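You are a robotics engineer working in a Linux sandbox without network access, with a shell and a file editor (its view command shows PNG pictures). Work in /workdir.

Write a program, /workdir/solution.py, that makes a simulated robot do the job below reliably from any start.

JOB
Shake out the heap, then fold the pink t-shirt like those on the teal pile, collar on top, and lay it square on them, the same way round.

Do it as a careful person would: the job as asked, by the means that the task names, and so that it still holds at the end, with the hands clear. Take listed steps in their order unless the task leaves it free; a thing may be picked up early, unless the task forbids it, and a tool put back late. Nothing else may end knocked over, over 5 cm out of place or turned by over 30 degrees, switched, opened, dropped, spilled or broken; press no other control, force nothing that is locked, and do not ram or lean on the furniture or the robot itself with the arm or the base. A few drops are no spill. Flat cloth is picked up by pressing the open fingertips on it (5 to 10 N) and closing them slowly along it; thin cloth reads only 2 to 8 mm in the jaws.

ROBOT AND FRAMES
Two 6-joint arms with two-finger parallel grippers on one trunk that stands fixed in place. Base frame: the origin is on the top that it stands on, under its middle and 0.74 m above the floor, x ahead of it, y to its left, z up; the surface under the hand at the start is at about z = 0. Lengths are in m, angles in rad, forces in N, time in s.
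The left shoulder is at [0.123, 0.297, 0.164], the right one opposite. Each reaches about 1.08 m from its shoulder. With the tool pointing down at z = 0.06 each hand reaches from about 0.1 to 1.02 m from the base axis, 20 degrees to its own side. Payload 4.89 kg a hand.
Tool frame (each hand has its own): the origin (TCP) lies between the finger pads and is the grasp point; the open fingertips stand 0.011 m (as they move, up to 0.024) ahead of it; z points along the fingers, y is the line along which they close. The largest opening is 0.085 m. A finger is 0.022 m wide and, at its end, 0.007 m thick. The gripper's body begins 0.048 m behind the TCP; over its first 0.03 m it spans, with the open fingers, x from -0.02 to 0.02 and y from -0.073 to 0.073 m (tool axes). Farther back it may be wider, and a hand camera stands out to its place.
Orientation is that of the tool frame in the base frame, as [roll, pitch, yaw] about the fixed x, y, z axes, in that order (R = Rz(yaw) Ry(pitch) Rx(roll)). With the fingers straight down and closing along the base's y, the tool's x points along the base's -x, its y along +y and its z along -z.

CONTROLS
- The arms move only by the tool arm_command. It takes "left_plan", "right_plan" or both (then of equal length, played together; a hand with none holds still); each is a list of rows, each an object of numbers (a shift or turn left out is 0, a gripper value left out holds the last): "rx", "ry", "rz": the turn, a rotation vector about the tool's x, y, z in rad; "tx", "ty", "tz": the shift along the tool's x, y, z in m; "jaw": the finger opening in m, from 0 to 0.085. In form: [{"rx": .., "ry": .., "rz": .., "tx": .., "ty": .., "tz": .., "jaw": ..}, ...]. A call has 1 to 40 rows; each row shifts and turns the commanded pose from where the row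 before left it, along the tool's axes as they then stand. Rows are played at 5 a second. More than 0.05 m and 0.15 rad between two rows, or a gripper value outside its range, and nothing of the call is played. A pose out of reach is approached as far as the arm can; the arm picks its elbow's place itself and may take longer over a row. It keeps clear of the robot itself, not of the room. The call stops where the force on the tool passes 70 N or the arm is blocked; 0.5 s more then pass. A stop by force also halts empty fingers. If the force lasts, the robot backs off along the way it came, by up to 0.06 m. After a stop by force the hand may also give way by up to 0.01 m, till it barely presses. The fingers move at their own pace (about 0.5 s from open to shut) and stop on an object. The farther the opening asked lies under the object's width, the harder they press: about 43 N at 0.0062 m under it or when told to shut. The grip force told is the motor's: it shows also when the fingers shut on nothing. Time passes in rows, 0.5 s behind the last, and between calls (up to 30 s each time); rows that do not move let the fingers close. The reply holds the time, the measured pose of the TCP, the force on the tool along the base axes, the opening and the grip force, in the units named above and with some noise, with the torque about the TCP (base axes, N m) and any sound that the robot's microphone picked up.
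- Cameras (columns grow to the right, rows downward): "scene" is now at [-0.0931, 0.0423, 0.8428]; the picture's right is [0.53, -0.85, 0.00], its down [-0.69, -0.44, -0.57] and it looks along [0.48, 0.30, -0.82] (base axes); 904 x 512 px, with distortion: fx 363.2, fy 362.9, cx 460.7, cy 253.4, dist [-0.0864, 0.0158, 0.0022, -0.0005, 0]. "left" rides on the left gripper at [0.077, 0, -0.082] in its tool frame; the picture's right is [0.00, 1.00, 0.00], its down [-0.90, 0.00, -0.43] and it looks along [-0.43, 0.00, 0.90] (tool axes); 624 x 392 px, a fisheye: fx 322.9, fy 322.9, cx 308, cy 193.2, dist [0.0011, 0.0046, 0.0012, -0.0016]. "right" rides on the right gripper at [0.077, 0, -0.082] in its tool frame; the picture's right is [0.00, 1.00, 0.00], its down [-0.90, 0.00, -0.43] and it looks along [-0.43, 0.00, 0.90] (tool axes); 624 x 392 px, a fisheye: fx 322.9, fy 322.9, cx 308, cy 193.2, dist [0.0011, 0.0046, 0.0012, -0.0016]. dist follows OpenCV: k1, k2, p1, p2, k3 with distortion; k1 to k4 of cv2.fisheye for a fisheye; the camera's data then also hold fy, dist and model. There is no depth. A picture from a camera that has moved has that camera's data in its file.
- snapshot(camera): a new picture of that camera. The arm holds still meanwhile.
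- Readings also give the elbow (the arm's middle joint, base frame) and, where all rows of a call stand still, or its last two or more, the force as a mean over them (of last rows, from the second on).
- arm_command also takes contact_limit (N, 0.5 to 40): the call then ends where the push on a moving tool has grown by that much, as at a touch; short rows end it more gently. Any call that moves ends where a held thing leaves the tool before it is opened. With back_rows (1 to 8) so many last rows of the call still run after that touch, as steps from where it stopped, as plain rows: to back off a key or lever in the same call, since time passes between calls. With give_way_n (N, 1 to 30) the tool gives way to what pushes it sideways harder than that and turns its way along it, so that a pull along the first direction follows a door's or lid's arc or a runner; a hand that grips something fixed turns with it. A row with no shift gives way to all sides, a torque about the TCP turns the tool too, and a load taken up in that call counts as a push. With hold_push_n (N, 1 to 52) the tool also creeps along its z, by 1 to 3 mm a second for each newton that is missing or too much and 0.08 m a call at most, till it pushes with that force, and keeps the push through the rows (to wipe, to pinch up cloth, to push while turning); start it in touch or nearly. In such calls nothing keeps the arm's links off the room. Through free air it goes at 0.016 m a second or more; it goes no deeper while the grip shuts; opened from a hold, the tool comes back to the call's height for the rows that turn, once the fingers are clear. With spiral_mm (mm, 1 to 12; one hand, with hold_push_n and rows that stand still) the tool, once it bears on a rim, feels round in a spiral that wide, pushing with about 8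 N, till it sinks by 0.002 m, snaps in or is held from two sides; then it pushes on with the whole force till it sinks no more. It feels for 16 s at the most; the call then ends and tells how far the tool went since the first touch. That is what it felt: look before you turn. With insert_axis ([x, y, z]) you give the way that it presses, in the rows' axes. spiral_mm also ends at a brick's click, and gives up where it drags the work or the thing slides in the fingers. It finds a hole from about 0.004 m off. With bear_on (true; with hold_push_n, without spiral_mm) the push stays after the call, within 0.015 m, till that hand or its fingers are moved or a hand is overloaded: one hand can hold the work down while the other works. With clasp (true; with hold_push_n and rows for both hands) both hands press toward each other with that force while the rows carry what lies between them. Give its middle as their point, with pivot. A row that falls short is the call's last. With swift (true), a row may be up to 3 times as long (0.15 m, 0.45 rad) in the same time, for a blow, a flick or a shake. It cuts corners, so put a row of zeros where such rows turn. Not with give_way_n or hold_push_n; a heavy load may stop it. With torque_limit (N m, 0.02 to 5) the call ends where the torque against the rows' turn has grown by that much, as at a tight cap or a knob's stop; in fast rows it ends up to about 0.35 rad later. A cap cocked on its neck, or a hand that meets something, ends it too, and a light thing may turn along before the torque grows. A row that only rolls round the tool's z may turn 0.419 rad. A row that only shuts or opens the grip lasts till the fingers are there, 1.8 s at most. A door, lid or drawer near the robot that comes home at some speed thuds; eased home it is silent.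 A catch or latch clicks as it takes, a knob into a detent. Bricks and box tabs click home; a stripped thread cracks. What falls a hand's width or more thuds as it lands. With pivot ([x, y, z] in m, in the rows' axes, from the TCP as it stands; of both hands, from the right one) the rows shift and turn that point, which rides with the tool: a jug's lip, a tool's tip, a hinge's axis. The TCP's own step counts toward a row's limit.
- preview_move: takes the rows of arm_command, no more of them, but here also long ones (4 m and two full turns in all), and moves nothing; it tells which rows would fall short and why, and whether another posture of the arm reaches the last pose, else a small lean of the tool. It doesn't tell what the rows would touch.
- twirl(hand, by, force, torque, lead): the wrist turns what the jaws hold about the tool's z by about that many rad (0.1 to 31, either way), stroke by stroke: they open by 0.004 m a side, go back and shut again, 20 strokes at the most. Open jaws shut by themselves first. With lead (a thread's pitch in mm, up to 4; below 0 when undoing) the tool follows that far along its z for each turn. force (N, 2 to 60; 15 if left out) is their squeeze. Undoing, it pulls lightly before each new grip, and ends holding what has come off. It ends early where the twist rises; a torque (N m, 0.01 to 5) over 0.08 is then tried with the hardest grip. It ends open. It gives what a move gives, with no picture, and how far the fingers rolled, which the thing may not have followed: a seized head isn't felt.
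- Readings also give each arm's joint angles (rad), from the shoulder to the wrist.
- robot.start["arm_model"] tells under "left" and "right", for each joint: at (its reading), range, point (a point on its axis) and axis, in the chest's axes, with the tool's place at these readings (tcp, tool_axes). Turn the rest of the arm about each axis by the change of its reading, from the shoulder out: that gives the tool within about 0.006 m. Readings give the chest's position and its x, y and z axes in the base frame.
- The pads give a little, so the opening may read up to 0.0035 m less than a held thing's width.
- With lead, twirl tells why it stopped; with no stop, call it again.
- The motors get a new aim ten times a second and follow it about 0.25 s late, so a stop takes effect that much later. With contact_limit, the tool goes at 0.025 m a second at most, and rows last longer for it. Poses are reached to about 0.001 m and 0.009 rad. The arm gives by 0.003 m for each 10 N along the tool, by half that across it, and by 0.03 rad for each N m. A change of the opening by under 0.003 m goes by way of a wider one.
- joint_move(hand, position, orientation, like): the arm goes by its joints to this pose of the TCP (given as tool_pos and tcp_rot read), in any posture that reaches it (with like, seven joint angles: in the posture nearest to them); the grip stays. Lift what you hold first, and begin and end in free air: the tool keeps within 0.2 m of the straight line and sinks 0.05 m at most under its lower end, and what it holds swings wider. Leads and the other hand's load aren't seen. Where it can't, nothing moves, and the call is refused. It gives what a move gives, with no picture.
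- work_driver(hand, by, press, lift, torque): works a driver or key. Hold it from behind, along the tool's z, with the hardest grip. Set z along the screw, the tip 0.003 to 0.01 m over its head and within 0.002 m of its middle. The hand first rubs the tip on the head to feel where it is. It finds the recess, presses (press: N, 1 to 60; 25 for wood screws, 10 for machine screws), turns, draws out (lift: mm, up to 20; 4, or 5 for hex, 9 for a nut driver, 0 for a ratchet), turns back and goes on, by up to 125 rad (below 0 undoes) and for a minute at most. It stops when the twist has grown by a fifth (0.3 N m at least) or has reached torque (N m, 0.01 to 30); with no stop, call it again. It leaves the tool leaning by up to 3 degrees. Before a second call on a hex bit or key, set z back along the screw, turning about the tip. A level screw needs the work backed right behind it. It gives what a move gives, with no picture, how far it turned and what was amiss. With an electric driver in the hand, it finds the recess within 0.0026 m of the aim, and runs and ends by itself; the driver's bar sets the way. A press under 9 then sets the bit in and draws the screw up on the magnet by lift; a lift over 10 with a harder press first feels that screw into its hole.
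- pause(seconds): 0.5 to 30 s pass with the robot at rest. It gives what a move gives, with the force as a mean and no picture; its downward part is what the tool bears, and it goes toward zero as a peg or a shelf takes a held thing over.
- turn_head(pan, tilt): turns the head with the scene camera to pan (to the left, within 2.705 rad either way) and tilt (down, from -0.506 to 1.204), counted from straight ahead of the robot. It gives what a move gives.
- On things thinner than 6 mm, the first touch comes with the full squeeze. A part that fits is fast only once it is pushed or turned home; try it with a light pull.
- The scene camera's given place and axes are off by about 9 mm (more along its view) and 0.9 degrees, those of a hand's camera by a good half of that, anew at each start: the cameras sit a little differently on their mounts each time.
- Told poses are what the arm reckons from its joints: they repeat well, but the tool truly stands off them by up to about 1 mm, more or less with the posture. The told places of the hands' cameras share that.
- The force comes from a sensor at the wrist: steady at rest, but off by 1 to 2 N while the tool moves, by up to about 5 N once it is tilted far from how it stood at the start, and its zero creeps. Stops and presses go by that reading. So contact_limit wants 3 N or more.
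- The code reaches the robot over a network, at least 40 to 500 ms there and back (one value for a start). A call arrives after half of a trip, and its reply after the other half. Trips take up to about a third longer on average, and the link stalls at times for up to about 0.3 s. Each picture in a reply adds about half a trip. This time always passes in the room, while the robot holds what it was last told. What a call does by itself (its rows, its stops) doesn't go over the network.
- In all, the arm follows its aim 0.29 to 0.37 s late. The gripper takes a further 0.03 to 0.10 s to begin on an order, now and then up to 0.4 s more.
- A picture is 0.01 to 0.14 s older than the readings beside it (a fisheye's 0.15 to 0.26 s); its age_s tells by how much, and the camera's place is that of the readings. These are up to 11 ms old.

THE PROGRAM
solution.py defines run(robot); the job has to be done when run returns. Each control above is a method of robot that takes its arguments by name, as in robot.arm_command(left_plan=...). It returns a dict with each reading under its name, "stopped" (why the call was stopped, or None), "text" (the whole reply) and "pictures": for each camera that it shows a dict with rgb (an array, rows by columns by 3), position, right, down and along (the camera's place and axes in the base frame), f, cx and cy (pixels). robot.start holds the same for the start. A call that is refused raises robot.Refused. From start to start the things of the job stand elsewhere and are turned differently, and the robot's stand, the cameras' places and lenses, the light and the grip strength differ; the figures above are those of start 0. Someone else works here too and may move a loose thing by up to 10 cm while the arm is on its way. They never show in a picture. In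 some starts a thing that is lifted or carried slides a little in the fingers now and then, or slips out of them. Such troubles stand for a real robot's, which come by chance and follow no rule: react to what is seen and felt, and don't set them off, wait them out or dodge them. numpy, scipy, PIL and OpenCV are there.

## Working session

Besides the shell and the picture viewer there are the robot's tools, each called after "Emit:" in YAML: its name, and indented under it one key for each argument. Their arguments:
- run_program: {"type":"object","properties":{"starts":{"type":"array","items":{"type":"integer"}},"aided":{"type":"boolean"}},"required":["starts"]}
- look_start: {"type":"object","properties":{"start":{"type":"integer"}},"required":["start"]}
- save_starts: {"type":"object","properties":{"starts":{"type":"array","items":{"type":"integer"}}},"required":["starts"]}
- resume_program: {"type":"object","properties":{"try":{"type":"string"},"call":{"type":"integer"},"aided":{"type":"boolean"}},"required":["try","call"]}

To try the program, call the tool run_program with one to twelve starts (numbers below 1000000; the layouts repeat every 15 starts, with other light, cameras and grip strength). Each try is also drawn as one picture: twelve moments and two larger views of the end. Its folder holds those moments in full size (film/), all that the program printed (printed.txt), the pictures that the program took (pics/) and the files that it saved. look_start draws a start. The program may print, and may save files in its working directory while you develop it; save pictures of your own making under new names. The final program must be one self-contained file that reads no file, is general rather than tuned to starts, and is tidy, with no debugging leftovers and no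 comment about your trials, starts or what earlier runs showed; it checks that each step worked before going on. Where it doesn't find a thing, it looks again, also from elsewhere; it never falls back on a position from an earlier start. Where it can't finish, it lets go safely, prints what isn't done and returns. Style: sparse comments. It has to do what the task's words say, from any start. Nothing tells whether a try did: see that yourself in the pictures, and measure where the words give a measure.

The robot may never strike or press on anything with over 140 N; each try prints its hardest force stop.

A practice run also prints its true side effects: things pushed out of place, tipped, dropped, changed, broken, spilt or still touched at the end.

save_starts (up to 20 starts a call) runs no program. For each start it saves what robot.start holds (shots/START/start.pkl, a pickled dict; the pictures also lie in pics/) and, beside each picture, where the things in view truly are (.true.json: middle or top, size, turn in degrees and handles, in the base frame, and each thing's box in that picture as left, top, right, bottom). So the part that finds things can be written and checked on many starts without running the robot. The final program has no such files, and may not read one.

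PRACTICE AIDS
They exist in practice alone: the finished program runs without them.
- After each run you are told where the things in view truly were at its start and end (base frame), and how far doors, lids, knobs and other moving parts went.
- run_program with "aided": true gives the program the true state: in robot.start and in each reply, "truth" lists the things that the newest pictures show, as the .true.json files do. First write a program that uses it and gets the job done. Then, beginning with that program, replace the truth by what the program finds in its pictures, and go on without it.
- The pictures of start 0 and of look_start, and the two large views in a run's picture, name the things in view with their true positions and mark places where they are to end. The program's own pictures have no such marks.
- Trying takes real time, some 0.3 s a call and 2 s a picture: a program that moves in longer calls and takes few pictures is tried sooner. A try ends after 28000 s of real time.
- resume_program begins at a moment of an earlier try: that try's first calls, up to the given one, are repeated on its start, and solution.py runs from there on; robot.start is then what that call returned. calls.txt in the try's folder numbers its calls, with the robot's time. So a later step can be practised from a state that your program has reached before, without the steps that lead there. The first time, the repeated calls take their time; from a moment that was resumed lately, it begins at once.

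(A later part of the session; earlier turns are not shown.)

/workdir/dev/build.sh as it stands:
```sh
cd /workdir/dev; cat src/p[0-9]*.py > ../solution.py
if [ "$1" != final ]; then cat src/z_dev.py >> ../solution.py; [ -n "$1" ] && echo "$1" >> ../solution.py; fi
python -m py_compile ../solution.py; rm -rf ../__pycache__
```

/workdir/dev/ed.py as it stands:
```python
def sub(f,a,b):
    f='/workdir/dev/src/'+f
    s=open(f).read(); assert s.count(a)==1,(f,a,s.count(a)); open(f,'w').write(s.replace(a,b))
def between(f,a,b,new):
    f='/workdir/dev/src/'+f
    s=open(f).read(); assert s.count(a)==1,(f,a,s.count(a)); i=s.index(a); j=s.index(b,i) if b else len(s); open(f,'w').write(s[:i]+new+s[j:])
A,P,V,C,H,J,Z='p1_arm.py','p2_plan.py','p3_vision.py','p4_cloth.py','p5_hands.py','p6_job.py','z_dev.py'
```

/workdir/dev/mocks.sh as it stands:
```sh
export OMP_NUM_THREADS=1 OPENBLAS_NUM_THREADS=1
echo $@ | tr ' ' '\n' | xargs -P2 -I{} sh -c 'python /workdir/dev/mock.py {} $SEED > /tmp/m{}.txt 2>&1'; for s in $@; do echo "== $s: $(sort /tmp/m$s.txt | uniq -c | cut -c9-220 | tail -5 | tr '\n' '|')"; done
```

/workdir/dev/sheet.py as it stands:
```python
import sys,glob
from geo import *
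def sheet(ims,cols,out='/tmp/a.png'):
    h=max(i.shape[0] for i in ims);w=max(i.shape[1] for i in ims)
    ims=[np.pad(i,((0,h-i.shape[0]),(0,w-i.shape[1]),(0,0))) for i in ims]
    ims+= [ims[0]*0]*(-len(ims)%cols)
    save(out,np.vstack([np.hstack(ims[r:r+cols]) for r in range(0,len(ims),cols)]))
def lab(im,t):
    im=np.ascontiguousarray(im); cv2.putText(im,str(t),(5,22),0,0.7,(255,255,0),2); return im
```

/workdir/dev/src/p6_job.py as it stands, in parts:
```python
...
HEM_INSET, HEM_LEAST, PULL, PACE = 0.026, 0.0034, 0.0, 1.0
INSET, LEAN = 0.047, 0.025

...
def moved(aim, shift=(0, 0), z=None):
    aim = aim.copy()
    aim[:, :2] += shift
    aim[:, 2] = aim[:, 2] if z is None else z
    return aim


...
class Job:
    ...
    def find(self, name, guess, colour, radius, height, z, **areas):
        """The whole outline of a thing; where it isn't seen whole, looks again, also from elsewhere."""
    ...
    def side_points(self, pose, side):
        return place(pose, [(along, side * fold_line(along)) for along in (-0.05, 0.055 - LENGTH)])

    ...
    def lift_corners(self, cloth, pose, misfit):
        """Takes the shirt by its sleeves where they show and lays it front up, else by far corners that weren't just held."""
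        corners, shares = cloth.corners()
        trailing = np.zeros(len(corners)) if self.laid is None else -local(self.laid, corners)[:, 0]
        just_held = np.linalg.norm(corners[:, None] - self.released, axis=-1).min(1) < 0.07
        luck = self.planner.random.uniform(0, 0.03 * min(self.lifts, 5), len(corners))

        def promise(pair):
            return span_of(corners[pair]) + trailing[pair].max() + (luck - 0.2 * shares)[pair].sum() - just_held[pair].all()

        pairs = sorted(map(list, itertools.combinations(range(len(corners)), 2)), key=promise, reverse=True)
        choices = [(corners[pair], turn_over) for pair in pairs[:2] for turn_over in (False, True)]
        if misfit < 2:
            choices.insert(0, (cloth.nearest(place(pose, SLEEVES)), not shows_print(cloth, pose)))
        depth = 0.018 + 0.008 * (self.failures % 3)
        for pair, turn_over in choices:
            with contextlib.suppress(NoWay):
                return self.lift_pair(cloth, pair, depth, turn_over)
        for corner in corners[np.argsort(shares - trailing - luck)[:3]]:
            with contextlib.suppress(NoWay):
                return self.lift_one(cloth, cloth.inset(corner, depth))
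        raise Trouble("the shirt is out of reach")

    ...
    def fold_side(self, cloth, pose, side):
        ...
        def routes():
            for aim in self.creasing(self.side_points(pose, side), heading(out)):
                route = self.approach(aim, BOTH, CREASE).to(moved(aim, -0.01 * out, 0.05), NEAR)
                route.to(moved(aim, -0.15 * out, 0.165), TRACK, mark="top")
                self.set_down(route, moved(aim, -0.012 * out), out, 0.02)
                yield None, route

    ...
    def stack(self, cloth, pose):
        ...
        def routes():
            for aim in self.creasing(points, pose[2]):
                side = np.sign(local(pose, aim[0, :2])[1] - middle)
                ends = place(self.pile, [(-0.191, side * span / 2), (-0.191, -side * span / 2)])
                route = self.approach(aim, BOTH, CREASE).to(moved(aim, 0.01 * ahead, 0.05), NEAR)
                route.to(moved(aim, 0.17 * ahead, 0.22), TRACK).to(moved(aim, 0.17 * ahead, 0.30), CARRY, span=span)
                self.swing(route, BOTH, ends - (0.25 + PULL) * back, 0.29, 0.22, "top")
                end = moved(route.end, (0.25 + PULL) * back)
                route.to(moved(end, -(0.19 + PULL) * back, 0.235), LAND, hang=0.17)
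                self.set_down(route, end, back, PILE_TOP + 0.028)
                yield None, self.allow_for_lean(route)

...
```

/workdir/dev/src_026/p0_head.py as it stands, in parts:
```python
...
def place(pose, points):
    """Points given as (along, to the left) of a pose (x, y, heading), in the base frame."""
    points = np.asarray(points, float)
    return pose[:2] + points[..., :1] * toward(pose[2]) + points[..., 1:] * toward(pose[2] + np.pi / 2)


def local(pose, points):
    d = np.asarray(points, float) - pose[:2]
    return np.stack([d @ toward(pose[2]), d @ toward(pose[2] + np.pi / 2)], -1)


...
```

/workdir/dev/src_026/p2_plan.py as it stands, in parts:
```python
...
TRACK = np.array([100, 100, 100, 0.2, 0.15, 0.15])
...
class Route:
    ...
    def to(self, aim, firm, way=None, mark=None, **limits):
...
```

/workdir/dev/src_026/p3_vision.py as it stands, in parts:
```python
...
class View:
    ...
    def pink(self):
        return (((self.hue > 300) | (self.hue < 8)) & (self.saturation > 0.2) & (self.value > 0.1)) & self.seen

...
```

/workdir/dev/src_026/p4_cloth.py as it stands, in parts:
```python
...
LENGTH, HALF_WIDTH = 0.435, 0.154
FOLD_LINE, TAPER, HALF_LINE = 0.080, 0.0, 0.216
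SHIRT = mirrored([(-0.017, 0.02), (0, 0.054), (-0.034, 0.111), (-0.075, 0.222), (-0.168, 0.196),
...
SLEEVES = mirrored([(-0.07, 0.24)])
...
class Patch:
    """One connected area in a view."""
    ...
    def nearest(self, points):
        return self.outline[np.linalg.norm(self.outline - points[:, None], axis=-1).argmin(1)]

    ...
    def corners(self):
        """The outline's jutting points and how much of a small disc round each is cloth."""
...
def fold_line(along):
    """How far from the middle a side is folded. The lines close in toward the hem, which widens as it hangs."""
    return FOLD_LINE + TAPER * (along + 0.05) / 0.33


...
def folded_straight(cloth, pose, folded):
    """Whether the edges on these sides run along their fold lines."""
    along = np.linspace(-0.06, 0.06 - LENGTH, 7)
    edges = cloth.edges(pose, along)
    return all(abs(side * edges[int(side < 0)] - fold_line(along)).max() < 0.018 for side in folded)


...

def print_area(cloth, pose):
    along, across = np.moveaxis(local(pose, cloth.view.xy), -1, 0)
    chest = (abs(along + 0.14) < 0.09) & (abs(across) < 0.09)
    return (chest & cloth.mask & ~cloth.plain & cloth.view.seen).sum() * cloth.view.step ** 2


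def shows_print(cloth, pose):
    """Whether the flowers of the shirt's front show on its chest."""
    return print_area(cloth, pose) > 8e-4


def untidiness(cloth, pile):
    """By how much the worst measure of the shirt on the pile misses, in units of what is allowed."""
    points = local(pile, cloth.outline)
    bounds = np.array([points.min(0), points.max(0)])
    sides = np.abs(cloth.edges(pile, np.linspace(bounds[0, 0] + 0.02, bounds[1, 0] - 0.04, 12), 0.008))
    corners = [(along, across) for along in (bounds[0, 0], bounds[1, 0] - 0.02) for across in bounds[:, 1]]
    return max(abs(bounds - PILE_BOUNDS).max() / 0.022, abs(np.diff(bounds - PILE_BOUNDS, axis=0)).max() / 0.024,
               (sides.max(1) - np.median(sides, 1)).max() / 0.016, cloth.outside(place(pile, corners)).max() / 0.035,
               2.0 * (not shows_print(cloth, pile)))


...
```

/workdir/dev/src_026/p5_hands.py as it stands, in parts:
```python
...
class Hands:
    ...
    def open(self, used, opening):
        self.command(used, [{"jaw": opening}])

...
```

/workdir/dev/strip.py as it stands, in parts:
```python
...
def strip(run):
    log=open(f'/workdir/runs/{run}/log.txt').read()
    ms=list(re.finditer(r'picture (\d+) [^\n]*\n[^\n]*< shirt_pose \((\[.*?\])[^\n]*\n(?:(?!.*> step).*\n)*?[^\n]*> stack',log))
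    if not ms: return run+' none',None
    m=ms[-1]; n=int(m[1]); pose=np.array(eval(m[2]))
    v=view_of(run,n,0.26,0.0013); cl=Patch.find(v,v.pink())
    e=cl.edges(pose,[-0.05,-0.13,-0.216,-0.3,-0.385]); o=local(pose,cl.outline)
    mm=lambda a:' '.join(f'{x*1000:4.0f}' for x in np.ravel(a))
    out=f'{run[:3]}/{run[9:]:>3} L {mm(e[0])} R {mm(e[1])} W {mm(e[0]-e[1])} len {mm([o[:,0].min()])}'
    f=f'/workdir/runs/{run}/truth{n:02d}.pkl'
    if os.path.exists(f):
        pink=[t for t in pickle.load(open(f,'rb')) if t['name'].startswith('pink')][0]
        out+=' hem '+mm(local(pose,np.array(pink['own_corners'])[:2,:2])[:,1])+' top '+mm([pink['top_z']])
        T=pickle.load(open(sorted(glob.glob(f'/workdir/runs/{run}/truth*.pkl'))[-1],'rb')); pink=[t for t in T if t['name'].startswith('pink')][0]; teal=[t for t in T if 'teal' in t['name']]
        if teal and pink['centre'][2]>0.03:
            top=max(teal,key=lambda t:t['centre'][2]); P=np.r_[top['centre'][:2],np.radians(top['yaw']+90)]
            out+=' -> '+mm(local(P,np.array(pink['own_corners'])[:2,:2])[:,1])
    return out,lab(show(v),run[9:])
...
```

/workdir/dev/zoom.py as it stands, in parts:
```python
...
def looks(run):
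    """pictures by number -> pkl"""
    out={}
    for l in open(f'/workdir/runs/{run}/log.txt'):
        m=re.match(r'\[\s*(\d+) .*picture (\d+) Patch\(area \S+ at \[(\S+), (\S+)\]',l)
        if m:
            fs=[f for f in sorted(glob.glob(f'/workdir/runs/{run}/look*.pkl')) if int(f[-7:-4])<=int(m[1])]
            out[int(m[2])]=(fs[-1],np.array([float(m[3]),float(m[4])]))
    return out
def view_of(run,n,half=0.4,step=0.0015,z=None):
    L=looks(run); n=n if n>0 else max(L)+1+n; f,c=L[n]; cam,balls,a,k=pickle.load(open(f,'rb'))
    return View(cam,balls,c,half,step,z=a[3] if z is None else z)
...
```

Emit:
run_program:
  starts: [30,32,33,34,35,36,37,39,40,41,42,43]
  aided: true

```text
start 30: the program ran to its end; ended at 309 s after 177 calls; force stops 0; side effects: none; picture: runs/026_start30/film.png
truly, at the start (base frame, m): pink t-shirt middle [0.362, 0.413, 0.032], its own corners (two of the hem, then the upper outer ends) [[0.281, 0.382, 0.002], [0.353, 0.416, 0.002], [0.429, 0.326, 0.001], [0.291, 0.474, 0.001]], the middle of its top edge [0.455, 0.404, 0.002], 20% lying open; stick pin leaflet middle [0.574, 0.815, 0.353], turned -90.0 degrees
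truly, at the end (base frame, m): pink t-shirt middle [0.125, -0.175, 0.056], its own corners (two of the hem, then the upper outer ends) [[0.215, -0.156, 0.068], [0.206, -0.24, 0.053], [0.184, -0.156, 0.062], [0.154, -0.218, 0.05]], the middle of its top edge [0.23, -0.202, 0.045], 27% lying open; folded teal t-shirt middle [0.129, -0.175, 0.031], turned -100.0 degrees; folded teal t-shirt middle [0.139, -0.178, 0.01], turned -102.0 degrees
The shirt lies folded on the pile.

start 32: the program ran to its end; ended at 261 s after 130 calls; force stops 0; side effects: none; picture: runs/026_start32/film.png
truly, at the start (base frame, m): pink t-shirt middle [0.298, 0.306, 0.032], its own corners (two of the hem, then the upper outer ends) [[0.212, 0.295, 0.002], [0.29, 0.311, 0.001], [0.342, 0.205, 0.001], [0.244, 0.383, 0.001]], the middle of its top edge [0.387, 0.275, 0.002], 20% lying open; stick pin leaflet middle [0.524, 0.765, 0.353], turned -90.0 degrees; charm display leaflet middle [0.524, 0.765, 0.053], turned -90.0 degrees
truly, at the end (base frame, m): pink t-shirt middle [0.051, -0.187, 0.058], its own corners (two of the hem, then the upper outer ends) [[0.129, -0.159, 0.071], [0.134, -0.217, 0.065], [0.096, -0.164, 0.073], [0.091, -0.223, 0.051]], the middle of its top edge [0.154, -0.173, 0.052], 26% lying open; folded teal t-shirt middle [0.062, -0.189, 0.031], turned -87.0 degrees; folded teal t-shirt middle [0.072, -0.183, 0.01], turned -90.0 degrees
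The shirt lies folded on the pile.

start 33: the program ran to its end; ended at 345 s after 179 calls; force stops 0; side effects: none; picture: runs/026_start33/film.png
truly, at the start (base frame, m): pink t-shirt middle [0.377, 0.464, 0.032], its own corners (two of the hem, then the upper outer ends) [[0.291, 0.455, 0.002], [0.37, 0.468, 0.002], [0.418, 0.361, 0.001], [0.326, 0.541, 0.001]], the middle of its top edge [0.465, 0.429, 0.002], 20% lying open; stick pin leaflet middle [0.574, 0.865, 0.353], turned -90.0 degrees
truly, at the end (base frame, m): pink t-shirt middle [0.152, -0.187, 0.057], its own corners (two of the hem, then the upper outer ends) [[0.263, -0.187, 0.046], [0.243, -0.249, 0.053], [0.188, -0.157, 0.061], [0.17, -0.213, 0.054]], the middle of its top edge [0.256, -0.207, 0.052], 25% lying open; folded teal t-shirt middle [0.162, -0.194, 0.031], turned -100.0 degrees; folded teal t-shirt middle [0.172, -0.197, 0.01], turned -103.0 degrees
The shirt lies folded on the pile.

start 34: the program ran to its end; ended at 334 s after 177 calls; force stops 0; side effects: none; picture: runs/026_start34/film.png
truly, at the start (base frame, m): pink t-shirt middle [0.382, 0.395, 0.032], its own corners (two of the hem, then the upper outer ends) [[0.298, 0.376, 0.002], [0.374, 0.398, 0.002], [0.435, 0.298, 0.001], [0.322, 0.466, 0.001]], the middle of its top edge [0.473, 0.371, 0.002], 21% lying open; stick pin leaflet middle [0.574, 0.815, 0.353], turned -90.0 degrees
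truly, at the end (base frame, m): pink t-shirt middle [0.102, -0.201, 0.058], its own corners (two of the hem, then the upper outer ends) [[0.202, -0.164, 0.046], [0.19, -0.241, 0.048], [0.126, -0.171, 0.061], [0.132, -0.26, 0.051]], the middle of its top edge [0.213, -0.189, 0.043], 25% lying open; folded teal t-shirt middle [0.112, -0.207, 0.031], turned -87.0 degrees; folded teal t-shirt middle [0.123, -0.201, 0.01], turned -90.0 degrees
The shirt lies folded on the pile.

start 35: the program ran to its end; ended at 409 s after 173 calls; force stops 0; side effects: none; picture: runs/026_start35/film.png
truly, at the start (base frame, m): pink t-shirt middle [0.279, 0.415, 0.032], its own corners (two of the hem, then the upper outer ends) [[0.193, 0.41, 0.002], [0.271, 0.42, 0.001], [0.316, 0.311, 0.001], [0.23, 0.495, 0.001]], the middle of its top edge [0.365, 0.378, 0.002], 21% lying open; stick pin leaflet middle [0.474, 0.815, 0.353], turned -90.0 degrees; charm display leaflet middle [0.474, 0.815, 0.053], turned -90.0 degrees
truly, at the end (base frame, m): pink t-shirt middle [-0.044, -0.18, 0.057], its own corners (two of the hem, then the upper outer ends) [[0.07, -0.099, 0.041], [0.047, -0.235, 0.055], [-0.007, -0.145, 0.059], [-0.011, -0.21, 0.052]], the middle of its top edge [0.05, -0.185, 0.045], 27% lying open; folded teal t-shirt middle [-0.028, -0.183, 0.031], turned -88.0 degrees; folded teal t-shirt middle [-0.018, -0.179, 0.01], turned -91.0 degrees
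Not done: the shirt lies on the pile, but not neatly

start 36: the program ran to its end; ended at 316 s after 184 calls; force stops 0; side effects: none; picture: runs/026_start36/film.png
truly, at the start (base frame, m): pink t-shirt middle [0.398, 0.4, 0.032], its own corners (two of the hem, then the upper outer ends) [[0.322, 0.358, 0.002], [0.389, 0.401, 0.002], [0.476, 0.323, 0.001], [0.319, 0.451, 0.001]], the middle of its top edge [0.491, 0.404, 0.002], 20% lying open; stick pin leaflet middle [0.574, 0.815, 0.353], turned -90.0 degrees
truly, at the end (base frame, m): pink t-shirt middle [0.153, -0.207, 0.057], its own corners (two of the hem, then the upper outer ends) [[0.235, -0.175, 0.048], [0.252, -0.323, 0.055], [0.166, -0.175, 0.076], [0.197, -0.249, 0.053]], the middle of its top edge [0.255, -0.184, 0.043], 27% lying open; folded teal t-shirt middle [0.159, -0.209, 0.031], turned -86.0 degrees; folded teal t-shirt middle [0.171, -0.203, 0.01], turned -89.0 degrees
Not done: the shirt lies on the pile, but not neatly

start 37: the program ran to its end; ended at 283 s after 132 calls; force stops 0; side effects: none; picture: runs/026_start37/film.png
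truly, at the start (base frame, m): pink t-shirt middle [0.505, -0.511, 0.032], its own corners (two of the hem, then the upper outer ends) [[0.572, -0.456, 0.002], [0.514, -0.51, 0.002], [0.415, -0.447, 0.001], [0.59, -0.548, 0.001]], the middle of its top edge [0.413, -0.529, 0.002], 21% lying open; folded teal t-shirt middle [0.337, -0.007, 0.031], turned 131.0 degrees; folded teal t-shirt middle [0.329, -0.013, 0.01], turned 128.0 degrees
truly, at the end (base frame, m): pink t-shirt middle [0.345, -0.002, 0.057], its own corners (two of the hem, then the upper outer ends) [[0.293, -0.099, 0.051], [0.24, -0.025, 0.048], [0.324, -0.041, 0.059], [0.296, 0.005, 0.058]], the middle of its top edge [0.265, -0.075, 0.044], 26% lying open; folded teal t-shirt middle [0.337, -0.007, 0.031], turned 131.0 degrees; folded teal t-shirt middle [0.329, -0.013, 0.01], turned 128.0 degrees
Trying again: the cloth slipped out of the fingers
The shirt lies folded on the pile.

start 39: the program ran to its end; ended at 353 s after 187 calls; force stops 0; side effects: none; picture: runs/026_start39/film.png
truly, at the start (base frame, m): pink t-shirt middle [0.351, 0.427, 0.032], its own corners (two of the hem, then the upper outer ends) [[0.266, 0.442, 0.002], [0.345, 0.433, 0.002], [0.362, 0.317, 0.001], [0.323, 0.516, 0.001]], the middle of its top edge [0.426, 0.37, 0.002], 21% lying open; stick pin leaflet middle [0.524, 0.865, 0.353], turned -90.0 degrees
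truly, at the end (base frame, m): pink t-shirt middle [0.084, -0.194, 0.057], its own corners (two of the hem, then the upper outer ends) [[0.184, -0.14, 0.045], [0.195, -0.233, 0.049], [0.114, -0.176, 0.059], [0.114, -0.232, 0.057]], the middle of its top edge [0.186, -0.167, 0.043], 25% lying open; folded teal t-shirt middle [0.096, -0.197, 0.031], turned -81.0 degrees; folded teal t-shirt middle [0.108, -0.185, 0.01], turned -83.0 degrees
The shirt lies folded on the pile.

start 40: the program ran to its end; ended at 239 s after 131 calls; force stops 0; side effects: none; picture: runs/026_start40/film.png
truly, at the start (base frame, m): pink t-shirt middle [0.313, 0.381, 0.032], its own corners (two of the hem, then the upper outer ends) [[0.226, 0.382, 0.002], [0.305, 0.387, 0.001], [0.341, 0.275, 0.001], [0.27, 0.464, 0.001]], the middle of its top edge [0.396, 0.337, 0.002], 20% lying open; stick pin leaflet middle [0.524, 0.765, 0.353], turned -90.0 degrees; charm display leaflet middle [0.524, 0.765, 0.053], turned -90.0 degrees
truly, at the end (base frame, m): pink t-shirt middle [0.032, -0.175, 0.058], its own corners (two of the hem, then the upper outer ends) [[0.149, -0.15, 0.046], [0.118, -0.275, 0.051], [0.067, -0.17, 0.066], [0.068, -0.217, 0.05]], the middle of its top edge [0.13, -0.192, 0.045], 26% lying open; folded teal t-shirt middle [0.037, -0.174, 0.031], turned -102.0 degrees; folded teal t-shirt middle [0.046, -0.176, 0.01], turned -104.0 degrees
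The shirt lies folded on the pile.

start 41: the program ran to its end; ended at 371 s after 169 calls; force stops 0; side effects: none; picture: runs/026_start41/film.png
truly, at the start (base frame, m): pink t-shirt middle [0.587, -0.486, 0.032], its own corners (two of the hem, then the upper outer ends) [[0.661, -0.441, 0.002], [0.596, -0.486, 0.002], [0.506, -0.41, 0.001], [0.667, -0.534, 0.001]], the middle of its top edge [0.493, -0.492, 0.002], 21% lying open; folded teal t-shirt middle [0.263, 0.037, 0.031], turned 105.0 degrees; stick pin leaflet middle [0.666, -0.982, 0.353], turned 135.0 degrees; folded teal t-shirt middle [0.259, 0.029, 0.01], turned 102.0 degrees
truly, at the end (base frame, m): pink t-shirt middle [0.268, 0.038, 0.056], its own corners (two of the hem, then the upper outer ends) [[0.185, -0.026, 0.054], [0.151, 0.093, 0.051], [0.24, -0.009, 0.061], [0.218, 0.051, 0.058]], the middle of its top edge [0.165, 0.022, 0.043], 27% lying open; folded teal t-shirt middle [0.263, 0.037, 0.031], turned 105.0 degrees; folded teal t-shirt middle [0.259, 0.029, 0.01], turned 102.0 degrees
The shirt lies folded on the pile.

start 42: the program ran to its end; ended at 245 s after 129 calls; force stops 0; side effects: none; picture: runs/026_start42/film.png
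truly, at the start (base frame, m): pink t-shirt middle [0.459, -0.504, 0.032], its own corners (two of the hem, then the upper outer ends) [[0.526, -0.45, 0.002], [0.468, -0.504, 0.002], [0.369, -0.441, 0.001], [0.544, -0.541, 0.001]], the middle of its top edge [0.367, -0.523, 0.002], 20% lying open; folded teal t-shirt middle [0.274, 0.032, 0.031], turned 148.0 degrees; folded teal t-shirt middle [0.275, 0.016, 0.01], turned 145.0 degrees
truly, at the end (base frame, m): pink t-shirt middle [0.272, 0.038, 0.057], its own corners (two of the hem, then the upper outer ends) [[0.25, -0.06, 0.054], [0.183, -0.032, 0.05], [0.278, -0.022, 0.071], [0.221, 0.007, 0.053]], the middle of its top edge [0.208, -0.04, 0.049], 26% lying open; folded teal t-shirt middle [0.274, 0.032, 0.031], turned 148.0 degrees; folded teal t-shirt middle [0.275, 0.016, 0.01], turned 145.0 degrees
Not done: the shirt lies on the pile, but not neatly

start 43: the program ran to its end; ended at 403 s after 175 calls; force stops 0; side effects: none; picture: runs/026_start43/film.png
truly, at the start (base frame, m): pink t-shirt middle [0.291, 0.413, 0.032], its own corners (two of the hem, then the upper outer ends) [[0.205, 0.41, 0.002], [0.284, 0.418, 0.002], [0.326, 0.309, 0.001], [0.244, 0.494, 0.001]], the middle of its top edge [0.376, 0.374, 0.002], 21% lying open; stick pin leaflet middle [0.574, 0.815, 0.353], turned -90.0 degrees
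truly, at the end (base frame, m): pink t-shirt middle [0.092, -0.164, 0.056], its own corners (two of the hem, then the upper outer ends) [[0.217, -0.136, 0.045], [0.171, -0.22, 0.059], [0.127, -0.122, 0.061], [0.114, -0.185, 0.058]], the middle of its top edge [0.195, -0.186, 0.048], 26% lying open; folded teal t-shirt middle [0.095, -0.181, 0.031], turned -103.0 degrees; folded teal t-shirt middle [0.105, -0.181, 0.01], turned -106.0 degrees
The shirt lies folded on the pile.
```

```bash
cd /workdir/dev; python sm.py 026; python ev.py 026; python strip.py 026;  python zoom.py 380 4 026_start{30,32,34,36,37,41,33,35,39,40,42,43}:-1 2>&1 | tail -3
```

```text
026_30: #1 #2 m12.2 CORNERS (6.4,2.4) s0.39 #3 #4 m2.7 HEM (4.5,3.5) s0.27 #5 m0.6 CORNERS (4.5,4.0) s0.35 #6 m2.8 HEM (5.1,6.1) s0.27 #7 m0.5 SIDE (5.6,5.1) #8 m0.6 SIDE (6.1,6.1) #9 m0.4 #10 STACK (8.8,6.4) #11 U0.72
026_32: #1 #2 m12.1 CORNERS (0.0,3.5) (6.4,3.5) s0.38 #3 #4 m2.8 HEM (6.1,4.1) s0.27 #5 m0.6 SIDE (4.9,3.5) #6 m0.8 SIDE (5.5,3.5) #7 m0.2 #8 STACK (8.4,6.7) #9 U0.81
026_33: #1 #2 m12.0 CORNERS (6.9,2.4) s0.39 #3 #4 m2.5 HEM (2.4,4.8) (3.3,4.8) (3.3,4.8) s0.27 #5 m0.5 CORNERS (6.0,4.5) s0.35 #6 m2.8 HEM (4.8,4.5) s0.27 #7 m0.6 SIDE (6.0,6.0) #8 m0.5 SIDE (6.3,6.9) #9 m0.2 #10 STACK (8.4,6.0) #11 U0.72
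026_34: #1 #2 m12.0 CORNERS (4.2,2.3) s0.41 #3 #4 m2.7 HEM (4.2,4.2) s0.27 #5 m0.5 CORNERS (3.4,5.3) s0.35 #6 m2.8 HEM (4.2,4.2) s0.27 #7 m0.5 SIDE (5.3,5.3) #8 m0.4 SIDE (3.4,5.7) #9 m0.4 #10 STACK (8.0,7.2) #11 U0.57
026_35: #1 #2 m12.1 CORNERS (1.2,3.5) (4.3,3.5) s0.38 #3 #4 m2.6 HEM (4.3,3.5) s0.27 #5 m0.5 CORNERS (2.3,4.3) s0.37 #6 m2.6 HEM (3.9,3.9) s0.27 #7 m0.6 SIDE (5.1,5.5) #8 m0.6 SIDE (4.7,3.1) #9 m0.5 #10 STACK (7.4,6.2) #11 U1.32
026_36: #1 #2 m12.2 CORNERS (3.6,4.3) s0.41 #3 #4 m2.7 HEM (3.6,3.6) s0.26 #5 m0.5 CORNERS (5.0,3.6) s0.34 #6 m3.0 HEM (3.6,6.3) s0.26 #7 m0.7 SIDE (3.6,6.3) #8 m0.8 SIDE (6.3,3.6) #9 m0.4 #10 STACK (5.9,8.3) #11 U1.32
026_37: #1 #2 m12.0 CORNERS (3.0,1.5) s0.42 !ped out of the fingers! RECOVER #3 #4 m2.6 HEM (4.8,5.2) s0.26 #5 m0.6 SIDE (5.6,3.7) #6 m0.6 SIDE (3.3,5.2) #7 m0.3 #8 STACK (7.8,8.1) #9 U0.79
026_39: #1 #2 m12.2 CORNERS (4.4,2.4) s0.39 #3 #4 m2.8 HEM (4.8,3.5) s0.26 #5 m0.4 CORNERS (6.4,4.8) s0.36 #6 m2.9 HEM (4.8,3.5) s0.26 #7 m0.5 SIDE (3.3,5.5) #8 m0.6 SIDE (6.4,5.9) #9 m0.6 #10 STACK (6.4,7.3) #11 U0.70
026_40: #1 #2 m11.9 CORNERS (2.3,4.9) s0.50 #3 #4 m2.6 HEM (3.5,4.1) s0.27 #5 m0.6 SIDE (5.5,7.2) #6 m0.6 SIDE (6.7,6.7) #7 m0.5 #8 STACK (8.1,6.7) #9 U0.75
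026_41: #1 #2 m12.0 CORNERS (2.3,4.9) s0.41 #3 #4 m2.7 HEM (4.1,5.5) s0.26 #5 m0.5 CORNERS (4.1,6.4) s0.34 #6 m2.9 HEM (6.1,4.1) s0.27 #7 m0.5 SIDE (6.1,3.5) #8 m0.5 SIDE (7.2,6.7) #9 m0.9 #10 STACK (8.7,8.1) #11 U0.94
026_42: #1 #2 m11.9 CORNERS (2.1,3.2) s0.41 #3 #4 m2.5 HEM (4.0,4.7) s0.28 #5 m0.7 SIDE (3.6,5.5) #6 m0.5 SIDE (5.5,3.2) #7 m0.3 #8 STACK (8.0,7.6) #9 U1.06
026_43: #1 #2 m12.1 CORNERS (4.4,2.8) s0.40 #3 #4 m2.8 HEM (3.2,4.0) (4.4,4.0) s0.26 #5 m0.7 CORNERS (4.8,6.4) s0.34 #6 m3.0 HEM (3.6,4.0) s0.26 #7 m0.5 SIDE (4.8,4.8) #8 m0.6 SIDE (4.4,4.0) #9 m0.3 #10 STACK (8.0,7.6) #11 U0.86
026/ 30 W  189  159 y   -5    0 xback -104 -100 neck  104   -9 hemx   81   87 top 78 | seen x -112  119 y -103   99 | pile err    2    2    0
026/ 32 W  188  145 y    4    5 xback -103 -109 neck   93   11 hemx   68   70 top 81 | seen x -119  104 y  -96  105 | pile err    0    2   -0
026/ 33 W  178  151 y    4    8 xback -106 -106 neck   95    4 hemx   98   89 top 80 | seen x -118  108 y  -89  100 | pile err    0    4   -0
026/ 34 W  160  145 y   14    8 xback -104 -101 neck  102   13 hemx   92   76 top 85 | seen x -118  113 y  -87   99 | pile err    0    2    0
026/ 35 W  197  144 y    0    4 xback -111 -115 neck   78   -5 hemx  101   73 top 85 | seen x -122   98 y -102  116 | pile err    0    2   -0
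026/ 36 W  212  149 y  -14    4 xback  -97 -106 neck   98   18 hemx   78   85 top 85 | seen x -108  114 y -121   97 | pile err    2    1   -0
026/ 37 W  170  150 y   11    4 xback -112  -96 neck   99    4 hemx   94   85 top 83 | seen x -119  113 y -105   98 | pile err   -3    0   -1
026/ 39 W  184  146 y    3    3 xback -101 -109 neck   94   16 hemx   96   92 top 87 | seen x -113  108 y  -92   95 | pile err    3    2    0
026/ 40 W  181  144 y   -3    2 xback -105 -102 neck   95    2 hemx  105  100 top 85 | seen x -114  111 y -101   96 | pile err    0    2   -0
026/ 41 W  200  155 y   -3    1 xback -100  -99 neck   99  -11 hemx   92   94 top 79 | seen x -114  113 y -103  103 | pile err   -0    2    1
026/ 42 W  192  154 y  -16    0 xback -102  -98 neck   96  -18 hemx   91  102 top 83 | seen x -115  112 y -117   93 | pile err    4   -1   -0
026/ 43 W  174  156 y   14   11 xback -101 -103 neck   99   18 hemx  109   83 top 78 | seen x -112  107 y  -76  115 | pile err    1    4   -0
026/ 30 L   79   81   83   82   82 R  -83  -79  -78  -82  -87 W  163  160  161  164  169 len -432 hem    3  -26 top   28 ->   34  -51
026/ 32 L   88   83   83   81   85 R  -83  -79  -79  -82  -84 W  170  162  162  163  169 len -437 hem   13  -20 top   28 ->   26  -32
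026/ 33 L   85   84   83   83   86 R  -83  -80  -82  -84  -87 W  168  164  165  168  173 len -439 hem   21  -29 top   32 ->   24  -40
026/ 34 L   78   80   82   83   84 R  -76  -74  -74  -79  -83 W  154  154  156  162  167 len -442 hem    8  -22 top   31 ->   38  -38
026/ 35 L   78   79   83   84   85 R  -86  -84  -83  -84  -83 W  164  164  166  168  169 len -444 hem   10  -12 top   29 ->   81  -55
026/ 36 L   83   84   84   84   86 R  -80  -76  -78  -80  -83 W  163  160  163  163  168 len -435 hem   13  -21 top   31 ->   29 -120
026/ 37 L   83   81   82   81   80 R  -85  -77  -76  -81  -88 W  168  157  157  162  168 len -438 hem    3  -22 top   31 ->   41  -50
026/ 39 L   77   78   80   84   84 R  -81  -78  -79  -83  -87 W  158  156  159  167  172 len -439 hem   10  -24 top   33 ->   43  -51
026/ 40 L   78   80   82   83   83 R  -84  -80  -80  -83  -90 W  163  160  163  165  173 len -445 hem   10  -33 top   31 ->   47  -82
026/ 41 L   73   79   82   81   84 R  -76  -73  -74  -79  -83 W  148  152  156  160  168 len -431 hem    9  -13 top   29 ->   41  -83
026/ 42 L   83   83   85   85   83 R  -86  -81  -79  -83  -87 W  168  164  164  168  171 len -444 hem    7  -22 top   30 ->   28  -43
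026/ 43 L   78   79   81   80   82 R  -80  -80  -78  -79  -82 W  158  159  159  159  163 len -434 hem   17  -14 top   30 ->   71  -21
```

View /tmp/a.png

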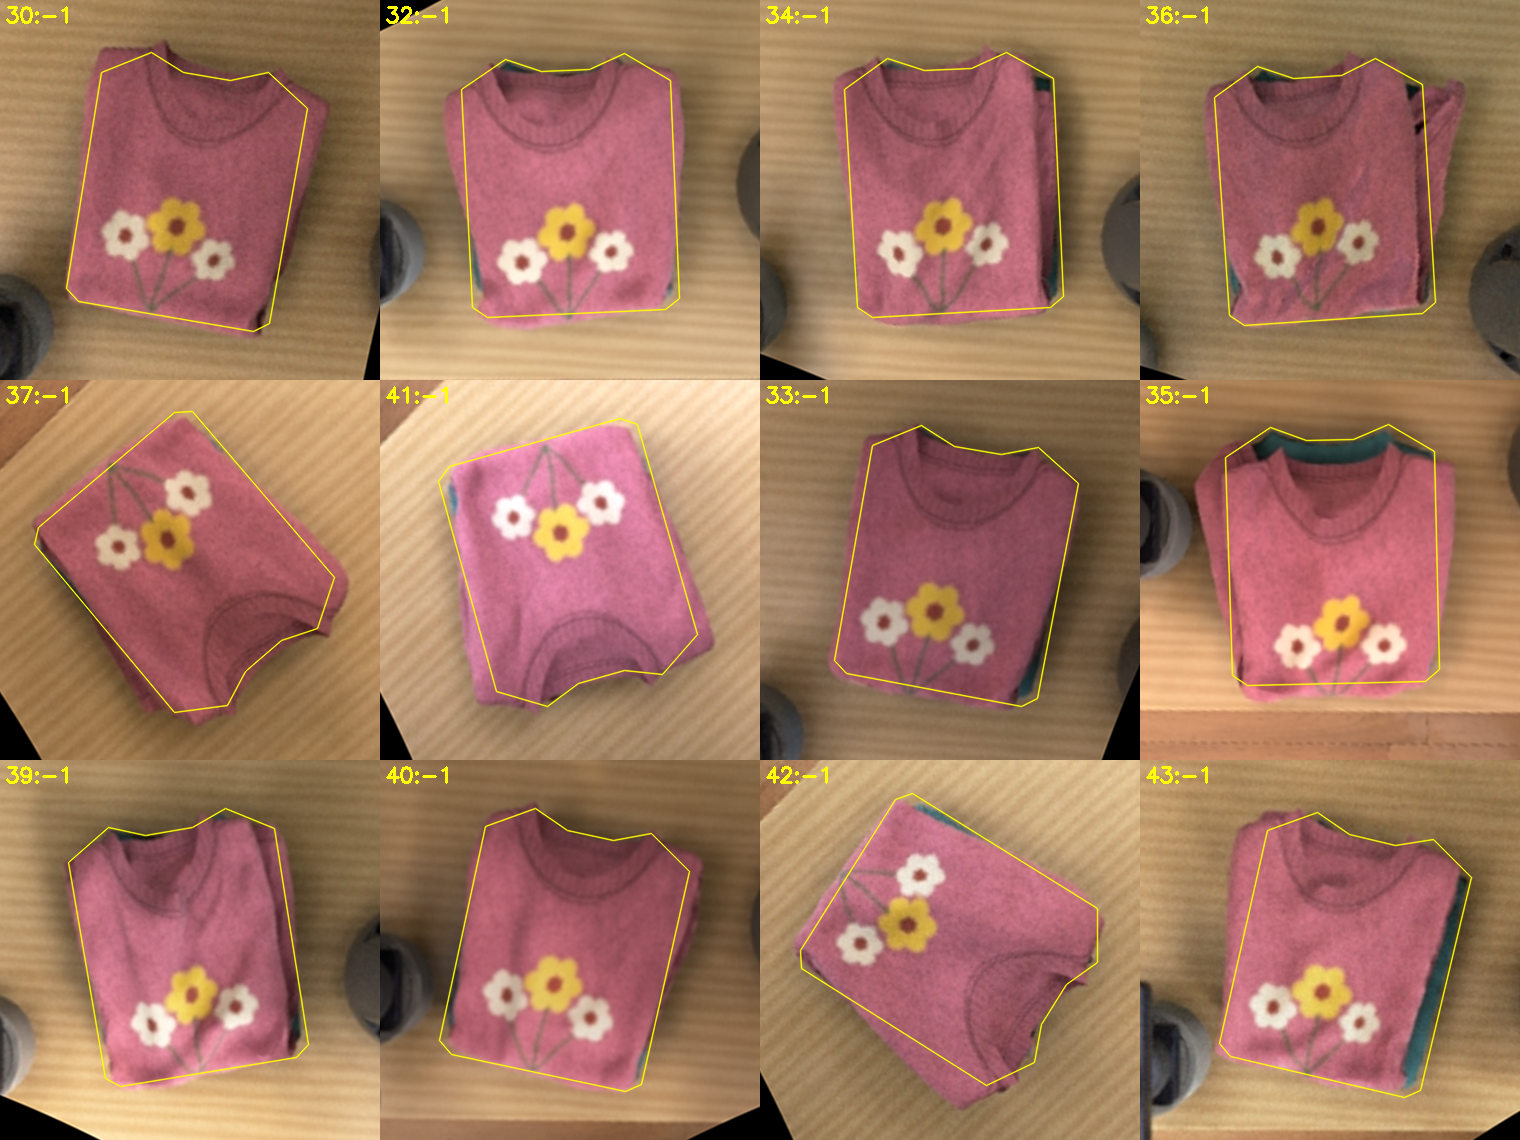

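```bash
cd /workdir/dev; cat > /tmp/e.py <<'EOF'
import sys; sys.path.insert(0,'/workdir/dev')
from ed import *
between(C,'''def print_area(''','''def untidiness''','''def shows_print(cloth, pose=None):
    """Whether the flowers of the shirt's front show: on its chest or, with no pose given, anywhere."""
    holes = cloth.view.xy[cloth.mask & ~cloth.plain & cloth.view.seen & (cloth.view.value > 0.25)]
    if pose is not None:
        holes = holes[abs(local(pose, holes) + [0.14, 0]).max(1) < 0.09]
    return len(holes) * cloth.view.step ** 2 > 8e-4


''')
sub(J,'''        choices = [(corners[pair], turn_over) for pair in pairs[:2] for turn_over in (False, True)]''','''        front_up = shows_print(cloth)
        choices = [(corners[pair], turn_over) for pair in pairs[:2] for turn_over in (not front_up, front_up)]''')
sub(J,'''            choices.insert(0, (cloth.nearest(place(pose, SLEEVES)), not shows_print(cloth, pose)))''','''            choices.insert(0, (cloth.nearest(place(pose, SLEEVES)), not front_up))''')
sub(J,'''for along in (-0.05, 0.055 - LENGTH)])''','''for along in GRIPS])''')
sub(J,'''INSET, LEAN = 0.047, 0.025''','''INSET, LEAN, GRIPS, TOE, END = 0.047, 0.025, (-0.05, -0.38), 0.0, -0.194''')
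sub(J,'''[(-0.191, side * span / 2), (-0.191, -side * span / 2)]''','''[(END, side * span / 2), (END, -side * span / 2)]''')
sub(J,'''                route.to(moved(aim, -0.15 * out, 0.165), TRACK, mark="top")''','''                aim = aim.copy()
                aim[:, 3] -= TOE * side * np.sign(local(pose, aim[:, :2])[:, 0] + 0.22)
                route.to(moved(aim, -0.15 * out, 0.165), TRACK, mark="top")''')
sub(C,'''FOLD_LINE, TAPER, HALF_LINE = 0.080, 0.0, 0.216''','''FOLD_LINE, TAPER, HALF_LINE = 0.085, 0.005, 0.22''')
sub(C,'''fold_line(along)).max() < 0.018''','''fold_line(along)).max() < 0.028''')
EOF
python /tmp/e.py; cat > /tmp/pa.py <<'EOF'
import sys; sys.path.insert(0,'/workdir/dev')
from zoom import *
import os
out=[]
for d in sorted(glob.glob('/workdir/runs/026*')):
    run=os.path.basename(d); log=open(d+'/log.txt').read(); row=[]
    for m in re.finditer(r'picture (\d+) [^\n]*\n[^\n]*< shirt_pose \((\[.*?\]), ([\d.]+)',log):
            v=view_of(run,int(m[1]),0.35); cl=Patch.find(v,v.pink()); h=cl.mask&~cl.plain&v.seen; row.append(f'm{float(m[3]):.1f}:{h.sum()*v.step**2*1e4:.0f}/{(h&(v.value>0.25)).sum()*v.step**2*1e4:.0f}')
    print(run,*row)
EOF
python /tmp/pa.py; STEPS=9 FACE=0 sh mocks.sh 5 11
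sh build.sh "STEPS, STACKINGS = 11, 1
VARIANTS = {n + 15 * k: v for n in (45, 49, 57) for k, v in enumerate([dict(GRIPS=(-0.09, -0.34), FOLD_LINE=0.088), dict(GRIPS=(-0.12, -0.31), FOLD_LINE=0.089), dict(TOE=0.25, FOLD_LINE=0.084), dict(GRIPS=(-0.085, -0.335), TOE=0.25, FOLD_LINE=0.087)])}"; cp -r src src_027
```

```text
026_start30 m12.2:0/0 m2.7:0/0 m0.6:0/0 m2.8:1/1 m0.5:42/42 m0.6:44/44 m0.4:43/43
026_start32 m12.1:0/0 m2.8:1/1 m0.6:41/41 m0.8:37/37 m0.2:42/42
026_start33 m12.0:0/0 m2.5:0/0 m0.5:0/0 m2.8:0/0 m0.6:39/39 m0.5:37/37 m0.2:40/40
026_start34 m12.0:0/0 m2.7:0/0 m0.5:0/0 m2.8:0/0 m0.5:41/41 m0.4:40/40 m0.4:41/41
026_start35 m12.1:0/0 m2.6:0/0 m0.5:0/0 m2.6:0/0 m0.6:43/43 m0.6:39/39 m0.5:46/46
026_start36 m12.2:2/2 m2.7:0/0 m0.5:0/0 m3.0:1/1 m0.7:43/43 m0.8:41/41 m0.4:43/43
026_start37 m12.0:0/0 m2.6:1/1 m0.6:41/41 m0.6:40/40 m0.3:41/41
026_start39 m12.2:0/0 m2.8:0/0 m0.4:0/0 m2.9:0/0 m0.5:40/40 m0.6:38/38 m0.6:39/39
026_start40 m11.9:0/0 m2.6:1/1 m0.6:42/42 m0.6:41/41 m0.5:41/41
026_start41 m12.0:0/0 m2.7:0/0 m0.5:0/0 m2.9:0/0 m0.5:39/39 m0.5:39/39 m0.9:38/38
026_start42 m11.9:0/0 m2.5:0/0 m0.7:42/42 m0.5:38/38 m0.3:42/42
026_start43 m12.1:0/0 m2.8:0/0 m0.7:0/0 m3.0:0/0 m0.5:42/42 m0.6:38/38 m0.3:42/42
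== 5: 5 cpu 25 lifts 2|The shirt lies folded on the pile.|
== 11: 11 cpu 23 lifts 2|The shirt lies folded on the pile.|
```

```bash
cd /workdir; ls dev dev/src; head -30 solution.py; grep -n "VARIANTS" solution.py | head
```

```text
dev:
base0.py
build.sh
cal.py
e1.py
e10.py
e11.py
e2.py
e3.py
e4.py
e5.py
e6.py
e7.py
e8.py
e9.py
ed.py
ev.py
flat.py
geo.py
hems.py
kin.py
lays.py
lib.py
mock.py
mocks.sh
sheet.py
show.py
sm.py
src
src_016
src_020
src_023
src_023pre
src_026
src_027
strip.py
t.py
t2.py
tables.pkl
tstack.py
vs.py
why.py
x1.py
zoom.py

dev/src:
p0_head.py
p1_arm.py
p2_plan.py
p3_vision.py
p4_cloth.py
p5_hands.py
p6_job.py
z_dev.py
"""Shakes out a pink t-shirt, folds it and lays it on the teal pile.

A hand's state is (x, y, z, yaw, tilt, roll): the point between its fingertips, the heading that its
camera looks toward, a lean about the closing line and a lean across it. Index 0 is left, 1 is right.
"""
import contextlib
import itertools
from collections import namedtuple

import cv2
import numpy as np
from scipy import linalg, ndimage, optimize
from scipy.spatial.transform import Rotation

SIDES = ("left", "right")
UP = np.array([0.0, 0.0, 1.0])
TIP = 0.02
STEPS, STACKINGS = 40, 3


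class Trouble(Exception):
    """A step didn't work."""


class Unfinished(Exception):
    """Trying on is of no use."""


class NoWay(Trouble):
    """No route was found; nothing has moved."""
1660:VARIANTS, FLIP_FIRST = {}, False
1672:        if VARIANTS:
1674:            globals().update(VARIANTS.get(n, {}))
1675:            _log("layout", n, str(VARIANTS.get(n)), os.getcwd())
1704:VARIANTS = {n + 15 * k: v for n in (45, 49, 57) for k, v in enumerate([dict(GRIPS=(-0.09, -0.34), FOLD_LINE=0.088), dict(GRIPS=(-0.12, -0.31), FOLD_LINE=0.089), dict(TOE=0.25, FOLD_LINE=0.084), dict(GRIPS=(-0.085, -0.335), TOE=0.25, FOLD_LINE=0.087)])}
```

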